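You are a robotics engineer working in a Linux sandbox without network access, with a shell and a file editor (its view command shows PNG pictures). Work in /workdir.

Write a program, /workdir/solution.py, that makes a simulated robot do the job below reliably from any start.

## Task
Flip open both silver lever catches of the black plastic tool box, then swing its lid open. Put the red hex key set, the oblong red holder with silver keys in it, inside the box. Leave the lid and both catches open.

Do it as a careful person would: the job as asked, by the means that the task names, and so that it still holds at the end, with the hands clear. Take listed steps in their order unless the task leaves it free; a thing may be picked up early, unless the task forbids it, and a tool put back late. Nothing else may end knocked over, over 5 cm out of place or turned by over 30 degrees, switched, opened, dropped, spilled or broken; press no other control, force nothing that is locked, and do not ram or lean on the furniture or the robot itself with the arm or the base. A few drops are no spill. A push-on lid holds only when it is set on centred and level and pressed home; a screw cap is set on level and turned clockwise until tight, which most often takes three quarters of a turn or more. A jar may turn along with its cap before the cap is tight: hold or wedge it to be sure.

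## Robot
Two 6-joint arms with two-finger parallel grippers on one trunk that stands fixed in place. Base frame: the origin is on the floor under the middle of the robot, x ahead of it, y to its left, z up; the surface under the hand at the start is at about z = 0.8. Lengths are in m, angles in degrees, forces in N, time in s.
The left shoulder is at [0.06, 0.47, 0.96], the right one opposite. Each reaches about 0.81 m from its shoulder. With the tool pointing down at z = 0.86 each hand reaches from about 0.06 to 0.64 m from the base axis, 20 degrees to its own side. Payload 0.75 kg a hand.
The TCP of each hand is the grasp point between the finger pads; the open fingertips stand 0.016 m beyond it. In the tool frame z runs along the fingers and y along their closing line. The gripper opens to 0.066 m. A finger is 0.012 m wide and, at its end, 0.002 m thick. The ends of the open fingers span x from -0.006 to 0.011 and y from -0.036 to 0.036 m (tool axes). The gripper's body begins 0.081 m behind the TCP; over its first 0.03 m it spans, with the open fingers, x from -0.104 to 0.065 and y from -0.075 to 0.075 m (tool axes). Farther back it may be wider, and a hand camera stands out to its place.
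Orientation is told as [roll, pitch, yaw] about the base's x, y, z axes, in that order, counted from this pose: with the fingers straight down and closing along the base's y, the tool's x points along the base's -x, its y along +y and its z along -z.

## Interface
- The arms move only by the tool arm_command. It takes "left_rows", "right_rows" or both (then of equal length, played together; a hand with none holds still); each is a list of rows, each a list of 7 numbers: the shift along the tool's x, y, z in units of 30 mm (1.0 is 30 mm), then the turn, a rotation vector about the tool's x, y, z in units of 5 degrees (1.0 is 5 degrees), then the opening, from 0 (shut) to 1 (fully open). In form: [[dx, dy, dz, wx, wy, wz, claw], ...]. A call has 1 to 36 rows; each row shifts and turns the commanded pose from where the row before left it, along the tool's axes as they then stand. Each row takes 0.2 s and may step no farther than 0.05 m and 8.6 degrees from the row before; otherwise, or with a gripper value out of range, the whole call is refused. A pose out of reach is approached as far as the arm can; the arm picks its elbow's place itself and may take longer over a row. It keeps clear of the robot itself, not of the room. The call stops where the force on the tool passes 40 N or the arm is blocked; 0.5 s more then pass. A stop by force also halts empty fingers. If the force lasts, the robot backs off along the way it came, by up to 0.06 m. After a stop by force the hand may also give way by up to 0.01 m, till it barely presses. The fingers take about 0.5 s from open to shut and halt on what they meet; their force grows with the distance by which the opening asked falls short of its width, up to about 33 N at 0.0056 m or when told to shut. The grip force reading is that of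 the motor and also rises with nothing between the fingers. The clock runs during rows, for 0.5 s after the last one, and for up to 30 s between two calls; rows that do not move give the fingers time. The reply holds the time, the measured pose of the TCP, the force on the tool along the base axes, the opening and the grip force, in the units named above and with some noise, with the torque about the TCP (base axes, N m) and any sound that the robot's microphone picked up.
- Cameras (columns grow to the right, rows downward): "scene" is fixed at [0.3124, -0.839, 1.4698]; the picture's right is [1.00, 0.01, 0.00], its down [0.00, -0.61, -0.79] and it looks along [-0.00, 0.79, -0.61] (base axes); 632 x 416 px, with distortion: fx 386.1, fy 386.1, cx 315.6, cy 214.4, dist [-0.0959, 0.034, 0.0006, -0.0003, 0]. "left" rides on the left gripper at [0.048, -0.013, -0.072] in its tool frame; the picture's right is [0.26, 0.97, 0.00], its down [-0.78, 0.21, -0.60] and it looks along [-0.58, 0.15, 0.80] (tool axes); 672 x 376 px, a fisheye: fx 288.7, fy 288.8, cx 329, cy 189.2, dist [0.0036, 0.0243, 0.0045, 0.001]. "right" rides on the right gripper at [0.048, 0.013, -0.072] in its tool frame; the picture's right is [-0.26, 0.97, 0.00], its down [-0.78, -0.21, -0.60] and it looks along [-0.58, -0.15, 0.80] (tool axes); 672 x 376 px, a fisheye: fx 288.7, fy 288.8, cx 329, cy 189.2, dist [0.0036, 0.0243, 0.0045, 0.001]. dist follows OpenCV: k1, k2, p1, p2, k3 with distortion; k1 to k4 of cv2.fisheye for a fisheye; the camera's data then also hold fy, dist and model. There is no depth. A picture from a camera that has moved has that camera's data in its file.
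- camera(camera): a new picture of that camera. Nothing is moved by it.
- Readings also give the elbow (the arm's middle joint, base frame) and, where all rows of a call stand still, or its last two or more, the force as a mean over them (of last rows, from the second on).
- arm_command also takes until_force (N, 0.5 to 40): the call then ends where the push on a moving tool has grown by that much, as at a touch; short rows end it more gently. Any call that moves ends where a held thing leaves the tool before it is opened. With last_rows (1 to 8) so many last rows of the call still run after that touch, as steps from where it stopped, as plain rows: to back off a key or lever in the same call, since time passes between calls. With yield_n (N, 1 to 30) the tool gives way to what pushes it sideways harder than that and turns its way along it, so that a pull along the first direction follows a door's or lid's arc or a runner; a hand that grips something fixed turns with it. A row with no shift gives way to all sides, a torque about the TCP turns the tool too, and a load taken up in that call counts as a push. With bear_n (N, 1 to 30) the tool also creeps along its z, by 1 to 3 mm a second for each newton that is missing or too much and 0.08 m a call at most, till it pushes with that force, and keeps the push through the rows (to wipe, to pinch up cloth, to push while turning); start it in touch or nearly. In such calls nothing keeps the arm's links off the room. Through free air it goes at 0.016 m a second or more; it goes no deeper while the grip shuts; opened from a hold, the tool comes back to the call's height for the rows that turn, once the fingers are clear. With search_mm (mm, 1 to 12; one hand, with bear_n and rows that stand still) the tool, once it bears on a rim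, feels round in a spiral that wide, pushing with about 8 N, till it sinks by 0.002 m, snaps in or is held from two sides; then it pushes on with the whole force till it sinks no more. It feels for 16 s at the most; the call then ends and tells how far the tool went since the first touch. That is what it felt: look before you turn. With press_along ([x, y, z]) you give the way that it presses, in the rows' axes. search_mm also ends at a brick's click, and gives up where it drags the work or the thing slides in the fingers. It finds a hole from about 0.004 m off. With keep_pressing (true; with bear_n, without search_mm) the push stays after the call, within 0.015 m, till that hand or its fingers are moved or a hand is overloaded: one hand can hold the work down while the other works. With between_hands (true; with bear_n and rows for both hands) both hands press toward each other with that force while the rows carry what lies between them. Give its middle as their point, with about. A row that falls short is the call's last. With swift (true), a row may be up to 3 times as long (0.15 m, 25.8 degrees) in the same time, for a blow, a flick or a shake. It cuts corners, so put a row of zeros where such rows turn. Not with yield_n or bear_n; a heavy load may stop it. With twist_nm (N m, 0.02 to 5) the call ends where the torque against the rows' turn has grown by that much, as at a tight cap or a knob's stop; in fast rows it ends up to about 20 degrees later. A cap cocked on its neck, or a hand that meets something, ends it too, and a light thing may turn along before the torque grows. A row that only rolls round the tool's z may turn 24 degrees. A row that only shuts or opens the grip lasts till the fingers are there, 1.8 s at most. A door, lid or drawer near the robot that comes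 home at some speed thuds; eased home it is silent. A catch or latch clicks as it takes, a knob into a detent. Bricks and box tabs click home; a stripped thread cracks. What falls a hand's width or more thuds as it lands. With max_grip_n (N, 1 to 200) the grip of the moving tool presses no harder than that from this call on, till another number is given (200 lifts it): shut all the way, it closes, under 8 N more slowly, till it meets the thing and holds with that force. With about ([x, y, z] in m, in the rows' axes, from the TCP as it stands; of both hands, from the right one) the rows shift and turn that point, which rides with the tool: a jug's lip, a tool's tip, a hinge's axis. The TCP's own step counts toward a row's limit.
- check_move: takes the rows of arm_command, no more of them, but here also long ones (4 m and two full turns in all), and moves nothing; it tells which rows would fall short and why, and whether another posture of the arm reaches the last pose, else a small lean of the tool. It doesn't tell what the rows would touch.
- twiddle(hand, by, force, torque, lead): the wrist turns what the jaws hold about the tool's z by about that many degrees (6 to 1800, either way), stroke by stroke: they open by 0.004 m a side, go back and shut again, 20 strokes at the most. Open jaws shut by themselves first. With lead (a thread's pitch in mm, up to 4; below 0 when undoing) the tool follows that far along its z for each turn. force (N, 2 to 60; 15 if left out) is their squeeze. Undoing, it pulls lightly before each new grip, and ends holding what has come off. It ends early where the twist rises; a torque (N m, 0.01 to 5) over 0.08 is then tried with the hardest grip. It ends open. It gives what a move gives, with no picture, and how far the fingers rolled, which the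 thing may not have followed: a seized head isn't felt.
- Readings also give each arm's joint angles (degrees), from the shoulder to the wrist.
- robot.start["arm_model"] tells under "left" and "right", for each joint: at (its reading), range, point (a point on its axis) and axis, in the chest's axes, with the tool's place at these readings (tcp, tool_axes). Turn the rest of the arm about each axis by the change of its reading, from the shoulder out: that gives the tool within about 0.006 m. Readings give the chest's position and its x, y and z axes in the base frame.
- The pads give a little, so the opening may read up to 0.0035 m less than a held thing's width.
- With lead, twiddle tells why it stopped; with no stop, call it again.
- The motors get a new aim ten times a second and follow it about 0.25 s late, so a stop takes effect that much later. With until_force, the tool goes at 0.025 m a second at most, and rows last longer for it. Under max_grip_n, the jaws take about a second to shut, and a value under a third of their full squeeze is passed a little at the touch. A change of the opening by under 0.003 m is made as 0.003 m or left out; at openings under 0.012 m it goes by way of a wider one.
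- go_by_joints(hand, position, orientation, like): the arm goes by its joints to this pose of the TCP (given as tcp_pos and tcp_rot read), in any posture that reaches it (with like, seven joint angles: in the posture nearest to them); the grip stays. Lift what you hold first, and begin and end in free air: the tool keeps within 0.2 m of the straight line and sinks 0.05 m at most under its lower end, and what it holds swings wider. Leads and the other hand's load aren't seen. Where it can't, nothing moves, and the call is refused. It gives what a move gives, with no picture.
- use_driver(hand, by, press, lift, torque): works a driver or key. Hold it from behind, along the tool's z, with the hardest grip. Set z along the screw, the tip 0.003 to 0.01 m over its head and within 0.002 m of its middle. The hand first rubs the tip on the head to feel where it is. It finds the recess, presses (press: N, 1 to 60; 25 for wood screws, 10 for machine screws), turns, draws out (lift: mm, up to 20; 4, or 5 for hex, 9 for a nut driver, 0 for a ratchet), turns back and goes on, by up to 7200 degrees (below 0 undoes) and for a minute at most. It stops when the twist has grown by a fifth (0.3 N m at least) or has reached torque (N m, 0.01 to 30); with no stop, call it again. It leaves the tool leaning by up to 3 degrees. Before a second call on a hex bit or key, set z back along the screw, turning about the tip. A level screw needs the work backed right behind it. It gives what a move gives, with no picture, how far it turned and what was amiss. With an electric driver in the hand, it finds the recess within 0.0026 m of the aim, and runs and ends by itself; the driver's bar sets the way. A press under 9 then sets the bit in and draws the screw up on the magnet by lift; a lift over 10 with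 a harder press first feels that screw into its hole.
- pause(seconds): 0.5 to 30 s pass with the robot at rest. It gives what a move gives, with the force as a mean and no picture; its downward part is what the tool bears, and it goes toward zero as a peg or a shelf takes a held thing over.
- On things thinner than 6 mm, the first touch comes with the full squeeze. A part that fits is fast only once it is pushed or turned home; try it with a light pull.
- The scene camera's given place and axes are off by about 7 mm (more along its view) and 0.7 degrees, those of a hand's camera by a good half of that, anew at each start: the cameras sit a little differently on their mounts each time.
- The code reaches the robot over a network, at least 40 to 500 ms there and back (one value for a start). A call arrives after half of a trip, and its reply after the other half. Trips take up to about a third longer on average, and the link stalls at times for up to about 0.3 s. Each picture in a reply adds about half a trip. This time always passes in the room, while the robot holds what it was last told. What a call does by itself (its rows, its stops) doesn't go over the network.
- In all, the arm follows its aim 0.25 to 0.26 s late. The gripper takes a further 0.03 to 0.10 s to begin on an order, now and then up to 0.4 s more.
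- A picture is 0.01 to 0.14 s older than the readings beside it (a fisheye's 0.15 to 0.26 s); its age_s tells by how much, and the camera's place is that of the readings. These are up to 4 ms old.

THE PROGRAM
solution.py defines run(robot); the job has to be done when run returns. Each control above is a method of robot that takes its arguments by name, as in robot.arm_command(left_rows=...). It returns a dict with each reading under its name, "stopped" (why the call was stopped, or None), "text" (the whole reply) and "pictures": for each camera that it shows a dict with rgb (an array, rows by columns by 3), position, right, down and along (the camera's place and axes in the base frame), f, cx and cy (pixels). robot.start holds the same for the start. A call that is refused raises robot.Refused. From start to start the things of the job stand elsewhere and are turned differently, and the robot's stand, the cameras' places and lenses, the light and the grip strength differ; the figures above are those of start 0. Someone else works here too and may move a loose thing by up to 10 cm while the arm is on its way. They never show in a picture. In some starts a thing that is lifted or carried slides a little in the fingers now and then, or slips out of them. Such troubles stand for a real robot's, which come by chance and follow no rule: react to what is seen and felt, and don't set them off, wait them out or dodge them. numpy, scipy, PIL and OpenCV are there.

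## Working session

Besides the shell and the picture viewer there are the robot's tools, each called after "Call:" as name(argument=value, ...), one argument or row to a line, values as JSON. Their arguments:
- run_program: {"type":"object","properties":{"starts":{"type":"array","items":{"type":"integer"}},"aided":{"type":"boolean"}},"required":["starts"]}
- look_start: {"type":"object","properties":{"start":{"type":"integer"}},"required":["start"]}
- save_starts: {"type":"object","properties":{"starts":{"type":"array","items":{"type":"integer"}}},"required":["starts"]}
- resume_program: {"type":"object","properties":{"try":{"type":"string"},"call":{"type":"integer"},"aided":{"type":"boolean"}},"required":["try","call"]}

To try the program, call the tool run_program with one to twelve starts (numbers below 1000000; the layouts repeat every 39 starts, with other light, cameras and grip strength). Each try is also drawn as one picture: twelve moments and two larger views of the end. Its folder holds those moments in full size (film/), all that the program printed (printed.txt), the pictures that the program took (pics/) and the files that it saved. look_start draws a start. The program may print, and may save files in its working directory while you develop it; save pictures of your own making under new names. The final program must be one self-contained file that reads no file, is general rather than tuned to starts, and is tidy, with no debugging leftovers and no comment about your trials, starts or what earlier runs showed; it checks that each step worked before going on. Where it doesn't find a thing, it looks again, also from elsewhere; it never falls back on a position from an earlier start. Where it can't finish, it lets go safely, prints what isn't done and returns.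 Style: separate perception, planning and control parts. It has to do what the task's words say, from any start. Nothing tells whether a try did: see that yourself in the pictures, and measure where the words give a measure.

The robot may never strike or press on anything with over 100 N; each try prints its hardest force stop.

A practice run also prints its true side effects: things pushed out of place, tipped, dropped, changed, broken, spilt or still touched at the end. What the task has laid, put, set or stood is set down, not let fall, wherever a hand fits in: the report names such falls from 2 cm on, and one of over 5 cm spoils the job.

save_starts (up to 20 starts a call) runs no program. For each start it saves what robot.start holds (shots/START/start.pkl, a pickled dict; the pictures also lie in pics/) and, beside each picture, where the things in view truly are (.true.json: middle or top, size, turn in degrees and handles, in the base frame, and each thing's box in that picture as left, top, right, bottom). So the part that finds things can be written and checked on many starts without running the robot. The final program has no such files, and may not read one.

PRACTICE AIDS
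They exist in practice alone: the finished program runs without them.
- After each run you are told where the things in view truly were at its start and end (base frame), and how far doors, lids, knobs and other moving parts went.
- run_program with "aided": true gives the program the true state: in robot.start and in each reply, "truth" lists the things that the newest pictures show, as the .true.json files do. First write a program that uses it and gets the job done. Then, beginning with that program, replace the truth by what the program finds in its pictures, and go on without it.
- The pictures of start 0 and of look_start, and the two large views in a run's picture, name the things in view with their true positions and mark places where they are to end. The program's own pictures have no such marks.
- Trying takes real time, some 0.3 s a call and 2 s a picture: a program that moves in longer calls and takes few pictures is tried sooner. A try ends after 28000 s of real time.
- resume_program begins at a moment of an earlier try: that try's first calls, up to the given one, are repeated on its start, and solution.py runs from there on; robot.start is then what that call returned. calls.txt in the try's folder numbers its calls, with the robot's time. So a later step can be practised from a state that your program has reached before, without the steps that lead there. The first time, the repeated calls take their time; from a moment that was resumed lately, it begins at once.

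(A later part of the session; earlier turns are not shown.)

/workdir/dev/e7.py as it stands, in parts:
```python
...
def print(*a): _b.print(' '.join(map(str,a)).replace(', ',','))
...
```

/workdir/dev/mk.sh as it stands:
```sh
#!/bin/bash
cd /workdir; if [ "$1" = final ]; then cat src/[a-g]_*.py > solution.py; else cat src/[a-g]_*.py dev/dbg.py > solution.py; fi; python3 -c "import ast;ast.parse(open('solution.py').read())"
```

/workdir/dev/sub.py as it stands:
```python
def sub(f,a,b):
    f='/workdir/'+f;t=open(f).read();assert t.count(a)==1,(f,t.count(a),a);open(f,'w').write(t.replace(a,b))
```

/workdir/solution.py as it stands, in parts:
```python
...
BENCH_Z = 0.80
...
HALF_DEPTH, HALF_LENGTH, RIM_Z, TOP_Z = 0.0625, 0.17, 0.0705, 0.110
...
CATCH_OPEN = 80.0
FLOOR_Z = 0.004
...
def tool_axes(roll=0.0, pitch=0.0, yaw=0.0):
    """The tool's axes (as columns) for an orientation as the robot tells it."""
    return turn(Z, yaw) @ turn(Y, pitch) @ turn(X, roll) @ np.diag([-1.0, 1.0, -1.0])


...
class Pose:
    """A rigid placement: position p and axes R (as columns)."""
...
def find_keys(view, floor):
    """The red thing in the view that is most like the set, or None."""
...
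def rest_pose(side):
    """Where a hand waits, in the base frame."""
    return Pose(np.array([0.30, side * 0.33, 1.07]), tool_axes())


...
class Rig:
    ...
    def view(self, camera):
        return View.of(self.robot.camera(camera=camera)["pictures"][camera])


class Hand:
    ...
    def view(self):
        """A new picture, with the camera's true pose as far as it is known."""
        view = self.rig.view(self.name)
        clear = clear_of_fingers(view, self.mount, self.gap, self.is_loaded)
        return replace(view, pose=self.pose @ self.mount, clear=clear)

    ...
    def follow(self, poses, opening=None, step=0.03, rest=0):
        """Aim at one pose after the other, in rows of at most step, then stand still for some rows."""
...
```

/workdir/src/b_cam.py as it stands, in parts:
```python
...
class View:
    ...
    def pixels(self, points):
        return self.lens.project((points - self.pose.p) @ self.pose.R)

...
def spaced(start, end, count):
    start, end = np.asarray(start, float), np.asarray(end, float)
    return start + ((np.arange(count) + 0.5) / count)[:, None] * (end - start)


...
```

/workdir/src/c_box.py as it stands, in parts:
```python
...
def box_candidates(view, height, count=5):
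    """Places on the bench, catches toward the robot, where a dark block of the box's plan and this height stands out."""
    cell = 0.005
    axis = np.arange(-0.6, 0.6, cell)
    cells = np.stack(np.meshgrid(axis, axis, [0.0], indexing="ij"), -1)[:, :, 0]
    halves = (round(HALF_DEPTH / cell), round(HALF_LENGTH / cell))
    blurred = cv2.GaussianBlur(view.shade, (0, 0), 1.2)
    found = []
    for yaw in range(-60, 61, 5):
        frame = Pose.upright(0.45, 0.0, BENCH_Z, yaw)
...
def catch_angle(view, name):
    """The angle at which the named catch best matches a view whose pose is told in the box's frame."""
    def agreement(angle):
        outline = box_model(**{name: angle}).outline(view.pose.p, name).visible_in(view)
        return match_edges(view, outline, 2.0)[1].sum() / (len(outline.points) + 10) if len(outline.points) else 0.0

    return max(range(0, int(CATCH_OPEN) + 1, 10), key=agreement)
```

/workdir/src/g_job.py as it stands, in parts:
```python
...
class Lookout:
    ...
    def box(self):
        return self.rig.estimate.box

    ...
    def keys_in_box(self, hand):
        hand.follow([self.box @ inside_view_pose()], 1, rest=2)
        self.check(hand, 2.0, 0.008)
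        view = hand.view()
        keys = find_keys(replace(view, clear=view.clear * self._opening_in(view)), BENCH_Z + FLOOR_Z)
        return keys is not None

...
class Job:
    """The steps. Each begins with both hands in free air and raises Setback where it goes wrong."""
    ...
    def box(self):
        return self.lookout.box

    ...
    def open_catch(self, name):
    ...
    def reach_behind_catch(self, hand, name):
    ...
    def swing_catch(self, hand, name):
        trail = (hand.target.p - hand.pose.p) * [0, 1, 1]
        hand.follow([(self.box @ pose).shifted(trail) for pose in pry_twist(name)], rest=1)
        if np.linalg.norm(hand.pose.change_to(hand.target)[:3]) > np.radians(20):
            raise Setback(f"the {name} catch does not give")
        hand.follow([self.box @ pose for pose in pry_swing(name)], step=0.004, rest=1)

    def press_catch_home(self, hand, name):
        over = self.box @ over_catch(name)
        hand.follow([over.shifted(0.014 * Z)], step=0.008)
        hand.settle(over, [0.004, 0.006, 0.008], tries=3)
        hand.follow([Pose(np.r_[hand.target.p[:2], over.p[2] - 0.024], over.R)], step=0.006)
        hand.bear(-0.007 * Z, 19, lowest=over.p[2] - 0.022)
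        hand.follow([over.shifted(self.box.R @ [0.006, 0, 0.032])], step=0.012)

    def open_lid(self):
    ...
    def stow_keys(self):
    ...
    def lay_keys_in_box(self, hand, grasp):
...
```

```bash
cd /workdir; cat src/f_ctl.py src/g_job.py
```

```text
# ======================================================================================
# Control: the hands
# ======================================================================================

MOST_ROWS = 36


def row_for(step, opening):
    """The row of arm_command for a step that is told in the tool's own axes."""
    return [*(step.p / 0.03).tolist(), *(np.degrees(to_rotvec(step.R)) / 5).tolist(), opening]


class Rig:
    """The robot with its latest readings."""

    def __init__(self, robot):
        self.robot = robot
        self.readings = dict(robot.start)
        self.estimate = Estimate()
        self.hands = {name: Hand(self, name) for name in SIDE}

    def move(self, mover, aim, control, **arguments):
        """Call a control that gives the hand mover a new aim. After a stop, both hands aim at where they are."""
        try:
            reply = control(**arguments)
        except self.robot.Refused as refusal:
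            raise Refusal(str(refusal)) from refusal
        self.readings.update(reply)
        mover.aim = aim
        if reply["stopped"]:
            for hand in self.hands.values():
                hand.aim = hand.reading
            raise Setback(reply["stopped"])
        if "out of reach" in reply["text"]:
            mover.aim = mover.reading
            raise Setback("a pose is out of reach")

    def view(self, camera):
        return View.of(self.robot.camera(camera=camera)["pictures"][camera])


class Hand:
    """One arm. Its poses are true ones: the readings with their estimated error taken out."""

    def __init__(self, rig, name):
        self.rig, self.name, self.side = rig, name, SIDE[name]
        self.aim = self.reading
        self.opening = min(1.0, self.gap / FULL_GAP)
        self.first_view = View.of(rig.robot.start["pictures"][name])
        self.given_mount = self.reading.inverse() @ self.first_view.pose
        self.mount = self.given_mount
        self.local_error = np.zeros(6)

    def _read(self, key):
        return self.rig.readings[f"{self.name}_{key}"]

    @property
    def reading(self):
        return Pose(np.array(self._read("tcp_pos"), float), tool_axes(*self._read("tcp_rot")))

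    @property
    def gap(self):
        return float(self._read("finger_gap"))

    @property
    def force(self):
        return np.array(self._read("contact_force"), float)

    @property
    def is_loaded(self):
        return self.opening == 0 and self.gap > 0.010

    @property
    def wrist_is_up(self):
        return self._read("joint angles")[WRIST_JOINT] < 0

    @property
    def jacobian(self):
        return arm_jacobian(self.rig.robot.start["arm_model"][self.name], self._read("joint angles"))

    @property
    def error(self):
        return self.jacobian @ self.rig.estimate.joint_errors(self.name) + self.local_error

    def _to_true(self, read):
        return read.nudged(self.error, read.p)

    def _to_read(self, true):
        return true.nudged(-self.error, true.p)

    @property
    def pose(self):
        return self._to_true(self.reading)

    @property
    def target(self):
        """The true pose that the arm was last told to take."""
        return self._to_true(self.aim)

    def view(self):
        """A new picture, with the camera's true pose as far as it is known."""
        view = self.rig.view(self.name)
        clear = clear_of_fingers(view, self.mount, self.gap, self.is_loaded)
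        return replace(view, pose=self.pose @ self.mount, clear=clear)

    def locate(self, camera_in_box):
        """Take in where the hand's camera is seen to be; what the joints' errors don't explain is kept as local."""
        estimate, in_box = self.rig.estimate, camera_in_box @ self.mount.inverse()
        estimate.take_in(self.name, self.reading, self.jacobian, in_box)
        self.local_error += self.reading.change_to(estimate.box @ in_box) - self.error

    def change_posture(self, pose, posture):
        """Go by the joints, through free air, to the pose or a little above it, in about this posture."""
        self.local_error = np.zeros(6)
        for aim in (pose.shifted(rise * Z) for rise in (0.0, 0.01, 0.02)):
            with contextlib.suppress(Refusal):
                self.rig.move(self, aim, self.rig.robot.go_by_joints, hand=self.name, like=posture,
                              position=aim.p.tolist(), orientation=tool_angles(aim.R).tolist())
                return
        raise Setback(f"the {self.name} arm finds no way into its next posture")

    def follow(self, poses, opening=None, step=0.03, rest=0):
        """Aim at one pose after the other, in rows of at most step, then stand still for some rows."""
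        if opening is not None:
            self.opening = float(opening)
        aims = [self.aim]
        for pose in poses:
            goal = within_reach(self._to_read(pose), self.side)
            spin, shift = np.linalg.norm(aims[-1].change_to(goal).reshape(2, 3), axis=1)
            aims += aims[-1].way_to(goal, 2 + int(max(shift / step, np.degrees(spin) / 7)))[1:]
        aims += [aims[-1]] * rest
        for first in range(0, len(aims) - 1, MOST_ROWS):
            stretch = aims[first:first + MOST_ROWS + 1]
            rows = [row_for(before.inverse() @ after, self.opening) for before, after in zip(stretch, stretch[1:])]
            self.rig.move(self, stretch[-1], self.rig.robot.arm_command, **{f"{self.name}_rows": rows})

    def push(self, shift):
        """Move the aim on, whether the hand follows or only presses harder."""
        self.follow([self.target.shifted(shift)], step=0.008)

    def bear(self, shift, force, lowest=0.0, tries=6):
        """Push on by one shift after the other till the tool bears down with the force, or is as low as lowest."""
        for _ in range(tries):
            if self.force[2] > force or self.pose.p[2] < lowest:
                return
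            self.push(shift)

    def creep(self, goal, step=0.012, rest=0):
        """Go to the goal, aiming beyond it by as much as the soft arm now trails its aim."""
        self.follow([goal.shifted(np.clip(self.aim.p - self.reading.p, -0.035, 0.035))], step=step, rest=rest)

    def settle(self, goal, tolerance, tries=4):
        """Creep up to the goal till it is met within the tolerance, which may differ along x, y and z."""
        for _ in range(tries):
            if (abs(goal.p - self.pose.p) < tolerance).all():
                return
            self.creep(goal, rest=1)

    def relax(self):
        """Stop pressing on anything."""
        self.follow([self.pose], step=0.012)

    def set_gap(self, gap):
        self.follow([], gap / FULL_GAP, rest=3)


# ======================================================================================
# Control: looking at the work
# ======================================================================================

class Lookout:
    """Keeps track of the box and the key set, and of the hands' errors on the way."""

    def __init__(self, rig):
        self.rig = rig
        self.angles = {"lid": 0, "right": 0, "left": 0}
        self.last_seen = None

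    @property
    def box(self):
        return self.rig.estimate.box

    @property
    def model(self):
        return box_model(**self.angles)

    def calibrate(self, hand):
        """Measure, once, how the hand's camera sits, from its own open fingers seen against the bench."""
        if hand.mount is not hand.given_mount:
            return
        views = [hand.first_view]
        for x, y, pitch in ((0.36, 0.36, 20), (0.40, 0.44, 25), (0.38, 0.30, 30)):
            hand.follow([rest_pose(hand.side), Pose(np.array([x, hand.side * y, 1.02]), tool_axes(pitch=pitch))], 1, rest=2)
            views.append(hand.view())
            fit = fit_mount(views, hand.given_mount)
            if fit.quality > 0.6:
                break
        if fit.quality > 0.4:
            hand.mount = fit.pose
        hand.follow([rest_pose(hand.side)])

    def _take_in(self, hand, fit):
        hand.locate(fit.pose)
        self.last_seen = self.box

    def check(self, hand, degrees, metres):
        """Look at the box from where the hand is; both are expected where they are thought to be, within these doubts."""
        fit = fit_box(hand.view(), self.model, self.box, hand.pose.p, degrees, metres)
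        if fit.quality < 0.33:
            raise Setback("the box is not seen where it was")
        self._take_in(hand, fit)

    def _stations(self):
        """Places over which to look for the box: where it was, where the scene camera sees it, along the bench."""
        if self.last_seen is not None:
            yield self.last_seen
        view = self.rig.view("scene")
        fit = search_box(view, self.model, 0.7)
        if fit.quality > 0.4:
            box = view.pose @ fit.pose.inverse()
            yield Pose.upright(*on_level(view.pose.p, box.p[None] - view.pose.p, BENCH_Z)[0], BENCH_Z, box.yaw)
        for x, y in ((0.45, -0.10), (0.42, 0.05), (0.48, -0.25)):
            yield Pose.upright(x, y, BENCH_Z, 0)

    def survey(self, hand):
        """Find the box and read the angles of its lid and catches."""
        for station in self._stations():
            hand.follow([station @ overview_pose(hand.side)], 1, rest=2)
            view = hand.view()
            lids = (0, LID_OPEN) if any(self.angles.values()) else (0,)
            fits = {lid: search_box(view, box_model(**{**self.angles, "lid": lid}), 2.5, [station]) for lid in lids}
            lid = max(fits, key=lambda angle: fits[angle].merit)
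            if fits[lid].quality > 0.38:
                self._take_in(hand, fits[lid])
                in_box = replace(view, pose=fits[lid].pose)
                self.angles = {"lid": lid, **{name: catch_angle(in_box, name) for name in CATCH_Y}}
                return
        raise Setback("the box is not found")

    def keys_in_box(self, hand):
        hand.follow([self.box @ inside_view_pose()], 1, rest=2)
        self.check(hand, 2.0, 0.008)
        view = hand.view()
        keys = find_keys(replace(view, clear=view.clear * self._opening_in(view)), BENCH_Z + FLOOR_Z)
        return keys is not None

    def _opening_in(self, view):
        """1 where the view looks into the open box."""
        corners = [[s * HALF_DEPTH, t * HALF_LENGTH, RIM_Z] for s, t in ((-1, -1), (-1, 1), (1, 1), (1, -1))]
        rim = np.vstack([spaced(a, b, 20) for a, b in zip(corners, corners[1:] + corners[:1])])
        return cv2.fillPoly(np.zeros_like(view.clear), [np.int32(view.pixels(self.box(rim)))], 1)

    def search_keys(self, hand):
        """Look over the bench till the set is seen whole; failing that, the fullest sighting is taken."""
        sightings = []
        for pose in search_poses():
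            hand.follow([pose], 1, rest=2)
            keys = find_keys(hand.view(), BENCH_Z)
            if keys is not None and keys.share_seen > 0.9:
                return keys.pose
            sightings.append(keys)
        sightings.append(find_keys(self.rig.view("scene"), BENCH_Z))
        if not any(sightings):
            raise Setback("the hex key set is not found")
        return max(filter(None, sightings), key=lambda keys: keys.share_seen).pose


# ======================================================================================
# Control: the steps of the job
# ======================================================================================

class Job:
    """The steps. Each begins with both hands in free air and raises Setback where it goes wrong."""

    STEPS = {"right": "open the right catch", "left": "open the left catch",
             "lid": "open the lid", "keys": "put the hex key set in the box"}

    def __init__(self, robot):
        self.rig = Rig(robot)
        self.right, self.left = self.rig.hands["right"], self.rig.hands["left"]
        self.lookout = Lookout(self.rig)

    @property
    def box(self):
        return self.lookout.box

    def steps_left(self):
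        """Look at the work; what is still to do is returned in its order."""
        for hand in (self.left, self.right):
            self.lookout.calibrate(hand)
        self.rig.estimate.forget_box()
        self.lookout.survey(self.right)
        angles = self.lookout.angles
        steps = [name for name in CATCH_Y if angles[name] < CATCH_OPEN - 15]
        if angles["lid"] < LID_OPEN:
            return steps + ["lid", "keys"]
        return steps if self.lookout.keys_in_box(self.right) else steps + ["keys"]

    def do(self, step):
        if step in CATCH_Y:
            self.open_catch(step)
        elif step == "lid":
            self.open_lid()
        else:
            self.stow_keys()

    def open_catch(self, name):
        hand, holder = (self.right, self.left) if name == "right" else (self.left, self.right)
        if holder is self.left:
            self.right.follow([rest_pose(self.right.side)])
            self.lookout.survey(self.left)
        hand.change_posture(sideways_rest_pose(hand.side), WRIST_UP)
        if self.lookout.angles["lid"] == 0:
            self.hold_box(holder)
        hand.follow([self.box @ sideways_view_pose(name)], PRY_GAP / FULL_GAP, rest=2)
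        self.lookout.check(hand, 2.5, 0.010)
        if self.lookout.angles[name] < 35:
            self.reach_behind_catch(hand, name)
            self.swing_catch(hand, name)
        else:
            hand.settle(self.box @ over_catch(name).shifted(0.035 * Z), 0.004)
        self.press_catch_home(hand, name)
        self.lookout.angles[name] = CATCH_OPEN

    def hold_box(self, hand):
        """Bear down on the lid, since the box is too light to stay put by itself."""
        press = press_pose(self.box, hand.side)
        down = -Z - 0.2 * unit(press.R[:, 2] * [1, 1, 0])
        hand.follow([press.shifted(0.09 * Z), press.shifted(0.03 * Z)], 0, rest=1)
        hand.creep(press.shifted(0.002 * Z))
        hand.push(0.022 * down)
        hand.bear(0.008 * down, 26)
        if abs(hand.pose.p[2] - press.p[2]) > 0.018:
            raise Setback("the lid is not under the fingers")

    def reach_behind_catch(self, hand, name):
        mouth = pry_pose(name, depth=-0.010)
        hand.creep(self.box @ backed_off(mouth, 0.035).shifted(-0.010 * X), step=0.02, rest=2)
        self.lookout.check(hand, 1.2, 0.005)
        hand.creep(self.box @ mouth.shifted(-0.006 * X), rest=2)
        self.lookout.check(hand, 0.8, 0.003)
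        hand.settle(self.box @ mouth, [0.0012, 0.003, 0.002])
        hand.creep(self.box @ pry_pose(name, depth=0.002), step=0.005)
        hand.creep(self.box @ pry_pose(name), step=0.005, rest=1)

    def swing_catch(self, hand, name):
        trail = (hand.target.p - hand.pose.p) * [0, 1, 1]
        hand.follow([(self.box @ pose).shifted(trail) for pose in pry_twist(name)], rest=1)
        if np.linalg.norm(hand.pose.change_to(hand.target)[:3]) > np.radians(20):
            raise Setback(f"the {name} catch does not give")
        hand.follow([self.box @ pose for pose in pry_swing(name)], step=0.004, rest=1)

    def press_catch_home(self, hand, name):
        over = self.box @ over_catch(name)
        hand.follow([over.shifted(0.014 * Z)], step=0.008)
        hand.settle(over, [0.004, 0.006, 0.008], tries=3)
        hand.follow([Pose(np.r_[hand.target.p[:2], over.p[2] - 0.024], over.R)], step=0.006)
        hand.bear(-0.007 * Z, 19, lowest=over.p[2] - 0.022)
        hand.follow([over.shifted(self.box.R @ [0.006, 0, 0.032])], step=0.012)

    def open_lid(self):
        hand, under_lip = self.right, lid_hook(-3)
        hand.follow([self.box @ under_lip.shifted([-0.05, 0, 0.05])], 1, rest=2)
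        self.lookout.check(hand, 2.0, 0.008)
        hand.settle(self.box @ under_lip.shifted([-0.025, 0, 0]), 0.004)
        self.lookout.check(hand, 1.5, 0.004)
        hand.set_gap(0.033)
        hand.settle(self.box @ under_lip, [0.002, 0.008, 0.003])
        for _ in range(6):
            if hand.pose.p[2] > (self.box @ lid_hook(2)).p[2]:
                break
            hand.push(0.008 * Z)
        for angle in np.arange(8, LID_OPEN - 6, 6):
            hand.creep(self.box @ lid_hook(angle), step=0.007)
        hand.follow([hand.pose.shifted(self.box.R @ [-0.08, 0, 0.02])])
        self.lookout.angles["lid"] = LID_OPEN

    def stow_keys(self):
        hand = self.right
        grasp = self.pick_keys(hand)
        taken_at = hand.pose
        try:
            self.lay_keys_in_box(hand, grasp)
        except Setback:
            if hand.is_loaded:
                self.put_back(hand, taken_at)
            raise

    def close_in_on_keys(self, hand):
        """Come down over the set, looking from afar and from near by; its pose and the grasp are returned."""
        keys = self.lookout.search_keys(hand)
        distance = FAR_LOOK
        for _ in range(6):
            if distance == FAR_LOOK:
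                grasp = choose_grasp(keys, self.box, self.lookout.model)
                above = grasp.viewing(keys, FAR_LOOK)
                hand.follow([at_height(hand.pose, BENCH_Z + 0.24), at_height(above, BENCH_Z + 0.24), above], 1, rest=2)
            else:
                hand.creep(grasp.viewing(keys, NEAR_LOOK), step=0.02, rest=2)
            sighting = find_keys(hand.view(), BENCH_Z)
            if sighting is None:
                raise Setback("the hex key set is not seen where it was")
            turned = wrap(sighting.pose.yaw - keys.yaw, 180)
            as_expected = np.linalg.norm(sighting.pose.p - keys.p) < 0.25 * distance and abs(turned) < 12
            keys = Pose.upright(*sighting.pose.p, keys.yaw + turned)
            if as_expected and distance == NEAR_LOOK:
                return keys, grasp
            distance = NEAR_LOOK if as_expected else FAR_LOOK
        raise Setback("the hex key set does not keep its place")

    def pick_keys(self, hand):
        """Take the set across its width; the grasp is returned."""
        keys, grasp = self.close_in_on_keys(hand)
        goal = grasp.on(keys)
        hand.settle(backed_off(goal, 0.032), [0.004, 0.004, 0.008], tries=3)
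        hand.settle(goal, [0.006, 0.006, 0.003], tries=2)
        hand.set_gap(0)
        if not 0.022 < hand.gap < 0.042:
            raise Setback("the hex key set is not between the fingers")
        return grasp

    def lay_keys_in_box(self, hand, grasp):
        beside, above = self.box @ grasp.beside_box(), grasp.inside_box(RIM_Z + 0.03)
        hand.follow(carry_way(hand.pose, beside.shifted(0.016 * Z), self.box, self.lookout.model), step=0.02, rest=2)
        self.lookout.check(hand, 2.0, 0.008)
        hand.follow([self.box @ above.shifted(0.010 * Z)], step=0.02, rest=2)
        self.lookout.check(hand, 1.5, 0.005)
        hand.settle(self.box @ grasp.inside_box(RIM_Z + 0.015), [0.004, 0.008, 0.008], tries=3)
        place = self.box @ grasp.inside_box()
        hand.creep(place.shifted(0.02 * Z))
        hand.creep(place.shifted(-0.004 * Z), step=0.007, rest=1)
        hand.bear(-0.006 * Z, 12, tries=3)
        if hand.pose.p[2] > place.p[2] + 0.025:
            raise Setback("the hex key set does not reach the box's floor")
        hand.relax()
        hand.set_gap(hand.gap + 0.012)

    def put_back(self, hand, taken_at):
        height = BENCH_Z + RIM_Z + 0.08
        hand.follow([at_height(hand.pose, height), at_height(taken_at, height)])
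        hand.creep(taken_at.shifted(0.03 * Z), step=0.02)
        hand.creep(taken_at.shifted(-0.005 * Z), step=0.007, rest=1)

    def withdraw(self):
        """Let go of everything and bring both hands to rest, a prying hand first."""
        for hand in sorted((self.right, self.left), key=lambda hand: not hand.wrist_is_up):
            rest = rest_pose(hand.side)
            if np.linalg.norm(hand.pose.p - rest.p) < 0.03:
                continue
            if hand.pose.p[2] < BENCH_Z + 0.18:
                self.draw_clear(hand)
            if hand.wrist_is_up:
                hand.follow([sideways_rest_pose(hand.side)])
                hand.change_posture(rest, WRIST_DOWN)
            hand.follow([rest], 1)

    def draw_clear(self, hand):
        """Back the hand out of the work; a prying hand leaves the way it came, which keeps its wrist bent."""
        hand.relax()
        if hand.is_loaded:
            hand.set_gap(min(hand.gap + 0.012, FULL_GAP))
        back = backed_off(hand.pose, 0.045)
        if hand.wrist_is_up:
            clear = self.box @ sideways_view_pose(hand.name)
        else:
            clear = at_height(back, max(back.p[2], BENCH_Z + 0.21))
        hand.follow([back, clear], step=0.015)


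def run(robot):
    job = Job(robot)
    steps, tries = list(Job.STEPS), collections.Counter()
    for _ in range(24):
        try:
            job.withdraw()
            steps = job.steps_left()
            if not steps or tries[steps[0]] == 7:
                break
            tries[steps[0]] += 1
            print("Step:", Job.STEPS[steps[0]])
            job.do(steps[0])
        except Setback as setback:
            print("Setback:", setback)
    for _ in range(3):
        try:
            job.withdraw()
            break
        except Setback as setback:
            print("Setback:", setback)
    print("Not done: " + "; ".join(Job.STEPS[step] for step in steps) if steps else "The job is done.")
```

```bash
cd /workdir; cp -r src old/src_before_tidy2; cd dev; cat sub.py; python3 - <<'EOF'
from sub import sub
sub('src/c_box.py', '''    """Places on the bench, catches toward the robot, where a dark block of the box's plan and this height stands out."""''',
 '''    """Places on the bench, catches toward the robot, where a dark block like the box, of this height, stands out."""''')
sub('src/g_job.py', '''            hand.follow([rest_pose(hand.side), Pose(np.array([x, hand.side * y, 1.02]), tool_axes(pitch=pitch))], 1, rest=2)
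''', '''            over_bench = Pose(np.array([x, hand.side * y, 1.02]), tool_axes(pitch=pitch))
            hand.follow([rest_pose(hand.side), over_bench], 1, rest=2)
''')
sub('src/g_job.py', '''        """Look at the box from where the hand is; both are expected where they are thought to be, within these doubts."""''',
 '''        """Look at the box from where the hand is; both should be where they are thought to be, within these doubts."""''')
sub('src/g_job.py', '''    def keys_in_box(self, hand):
        hand.follow''', '''    def keys_in_box(self, hand):
        """Look into the open box and tell whether the set lies there."""
        hand.follow''')
sub('src/g_job.py', '''        keys = find_keys(replace(view, clear=view.clear * self._opening_in(view)), BENCH_Z + FLOOR_Z)
        return keys is not None

    def _opening_in(self, view):
        """1 where the view looks into the open box."""
        corners = [[s * HALF_DEPTH, t * HALF_LENGTH, RIM_Z] for s, t in ((-1, -1), (-1, 1), (1, 1), (1, -1))]
        rim = np.vstack([spaced(a, b, 20) for a, b in zip(corners, corners[1:] + corners[:1])])
        return cv2.fillPoly(np.zeros_like(view.clear), [np.int32(view.pixels(self.box(rim)))], 1)
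''', '''        keys = find_keys(replace(view, clear=view.clear * opening_mask(view, self.box)), BENCH_Z + FLOOR_Z)
        return keys is not None
''')
sub('src/c_box.py', '''    return max(range(0, int(CATCH_OPEN) + 1, 10), key=agreement)
''', '''    return max(range(0, int(CATCH_OPEN) + 1, 10), key=agreement)


def opening_mask(view, box):
    """1 where the view looks into the open box."""
    corners = [[s * HALF_DEPTH, t * HALF_LENGTH, RIM_Z] for s, t in ((-1, -1), (-1, 1), (1, 1), (1, -1))]
    rim = np.vstack([spaced(a, b, 20) for a, b in zip(corners, corners[1:] + corners[:1])])
    return cv2.fillPoly(np.zeros_like(view.clear), [np.int32(view.pixels(box(rim)))], 1)
''')
for old, doc in [
 ('    def open_catch(self, name):\n', 'The hand on the catch\'s side pries it open while the other one holds the box down.'),
 ('    def reach_behind_catch(self, hand, name):\n', 'Line the inner fingertip up by sight and slide it into the gap behind the catch\'s plate.'),
 ('    def swing_catch(self, hand, name):\n', 'Crack the catch open and lead it outward.'),
 ('    def press_catch_home(self, hand, name):\n', 'Press the swung catch down onto its stop and lift off it.'),
 ('    def open_lid(self):\n', 'Hook the fingertips under the lid\'s lip and lead the lid over its top, where it stays.'),
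 ('    def stow_keys(self):\n', 'Bring the set into the box; if that fails with the set in hand, it is put back where it lay.'),
 ('    def lay_keys_in_box(self, hand, grasp):\n', 'Carry the set over the box, lower it till it bears on the floor, and let go.'),
]:
    sub('src/g_job.py', old, old + f'        """{doc}"""\n')
sub('src/g_job.py', '''def run(robot):
    job = Job(robot)''', '''MOST_ROUNDS, MOST_TRIES_A_STEP = 24, 7


def run(robot):
    """Look at the work, do the first step that is left, and begin again till the pictures show all of it done."""
    job = Job(robot)''')
sub('src/g_job.py', 'for _ in range(24):', 'for _ in range(MOST_ROUNDS):')
sub('src/g_job.py', 'tries[steps[0]] == 7:', 'tries[steps[0]] == MOST_TRIES_A_STEP:')
EOF
cd ..; head -c 300 src/c_box.py | cat -A | head -4; tail -n 3 src/b_cam.py | cat -A; dev/mk.sh final; awk 'length>120{print FILENAME": "FNR}' solution.py; python3 -m pyflakes solution.py 2>&1 | head; python3 -m pycodestyle --max-line-length=120 solution.py 2>&1 | head; grep -n -B3 "^# =====" solution.py | head -60
```

```text
def sub(f,a,b):
    f='/workdir/'+f;t=open(f).read();assert t.count(a)==1,(f,t.count(a),a);open(f,'w').write(t.replace(a,b))
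$
# ======================================================================================$
# Perception: the box$
# ======================================================================================$
        if len(pixels) > 2:$
            cv2.fillConvexPoly(covered, cv2.convexHull(np.int32(pixels)), 1)$
    return view.clear * (1 - cv2.dilate(covered, np.ones((11, 11), np.uint8)))$
python3.13: No module named pyflakes
python3.13: No module named pycodestyle
50-    """The robot refused a call, and nothing moved."""
51-
52-
53:# ======================================================================================
54-# Geometry
55:# ======================================================================================
--
133-IDENTITY = Pose(np.zeros(3), np.eye(3))
134-
135-
136:# ======================================================================================
137-# Perception: cameras and edge matching
138:# ======================================================================================
--
324-    return start + ((np.arange(count) + 0.5) / count)[:, None] * (end - start)
325-
326-
327:# ======================================================================================
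328-# Perception: the fingers
329:# ======================================================================================
--
370-            cv2.fillConvexPoly(covered, cv2.convexHull(np.int32(pixels)), 1)
371-    return view.clear * (1 - cv2.dilate(covered, np.ones((11, 11), np.uint8)))
372-
373:# ======================================================================================
374-# Perception: the box
375:# ======================================================================================
--
546-    return cv2.fillPoly(np.zeros_like(view.clear), [np.int32(view.pixels(box(rim)))], 1)
547-
548-
549:# ======================================================================================
550-# Perception: the hex key set
551:# ======================================================================================
--
639-    return min(likely, key=lambda keys: (keys.misfit + 0.001) / keys.share_seen, default=None)
640-
641-
642:# ======================================================================================
643-# Perception: what the sightings tell together
644:# ======================================================================================
--
704-        self.covariance -= gain @ slope @ self.covariance
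705-
706-
707:# ======================================================================================
708-# Planning: poses of the tool, in the box's frame unless told otherwise
709:# ======================================================================================
--
890-            for x, y in ((0.36, -0.37), (0.44, -0.46), (0.44, -0.28), (0.30, -0.52), (0.32, -0.15))]
891-
892-
893:# ======================================================================================
894-# Control: the hands
895:# ======================================================================================
--
1056-        self.follow([], gap / FULL_GAP, rest=3)
1057-
1058-
1059:# ======================================================================================
```

```bash
cd /workdir; (echo; cat src/c_box.py) > /tmp/c && cp /tmp/c src/c_box.py; dev/mk.sh final; sed -n 368,378p solution.py; python3 -c "import solution; print('ok')"; rm -rf __pycache__
```

```text
        pixels = pixels[pixels[:, 0] > -1e3]
        if len(pixels) > 2:
            cv2.fillConvexPoly(covered, cv2.convexHull(np.int32(pixels)), 1)
    return view.clear * (1 - cv2.dilate(covered, np.ones((11, 11), np.uint8)))


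# ======================================================================================
# Perception: the box
# ======================================================================================

def lid_pose(degrees):
ok
```

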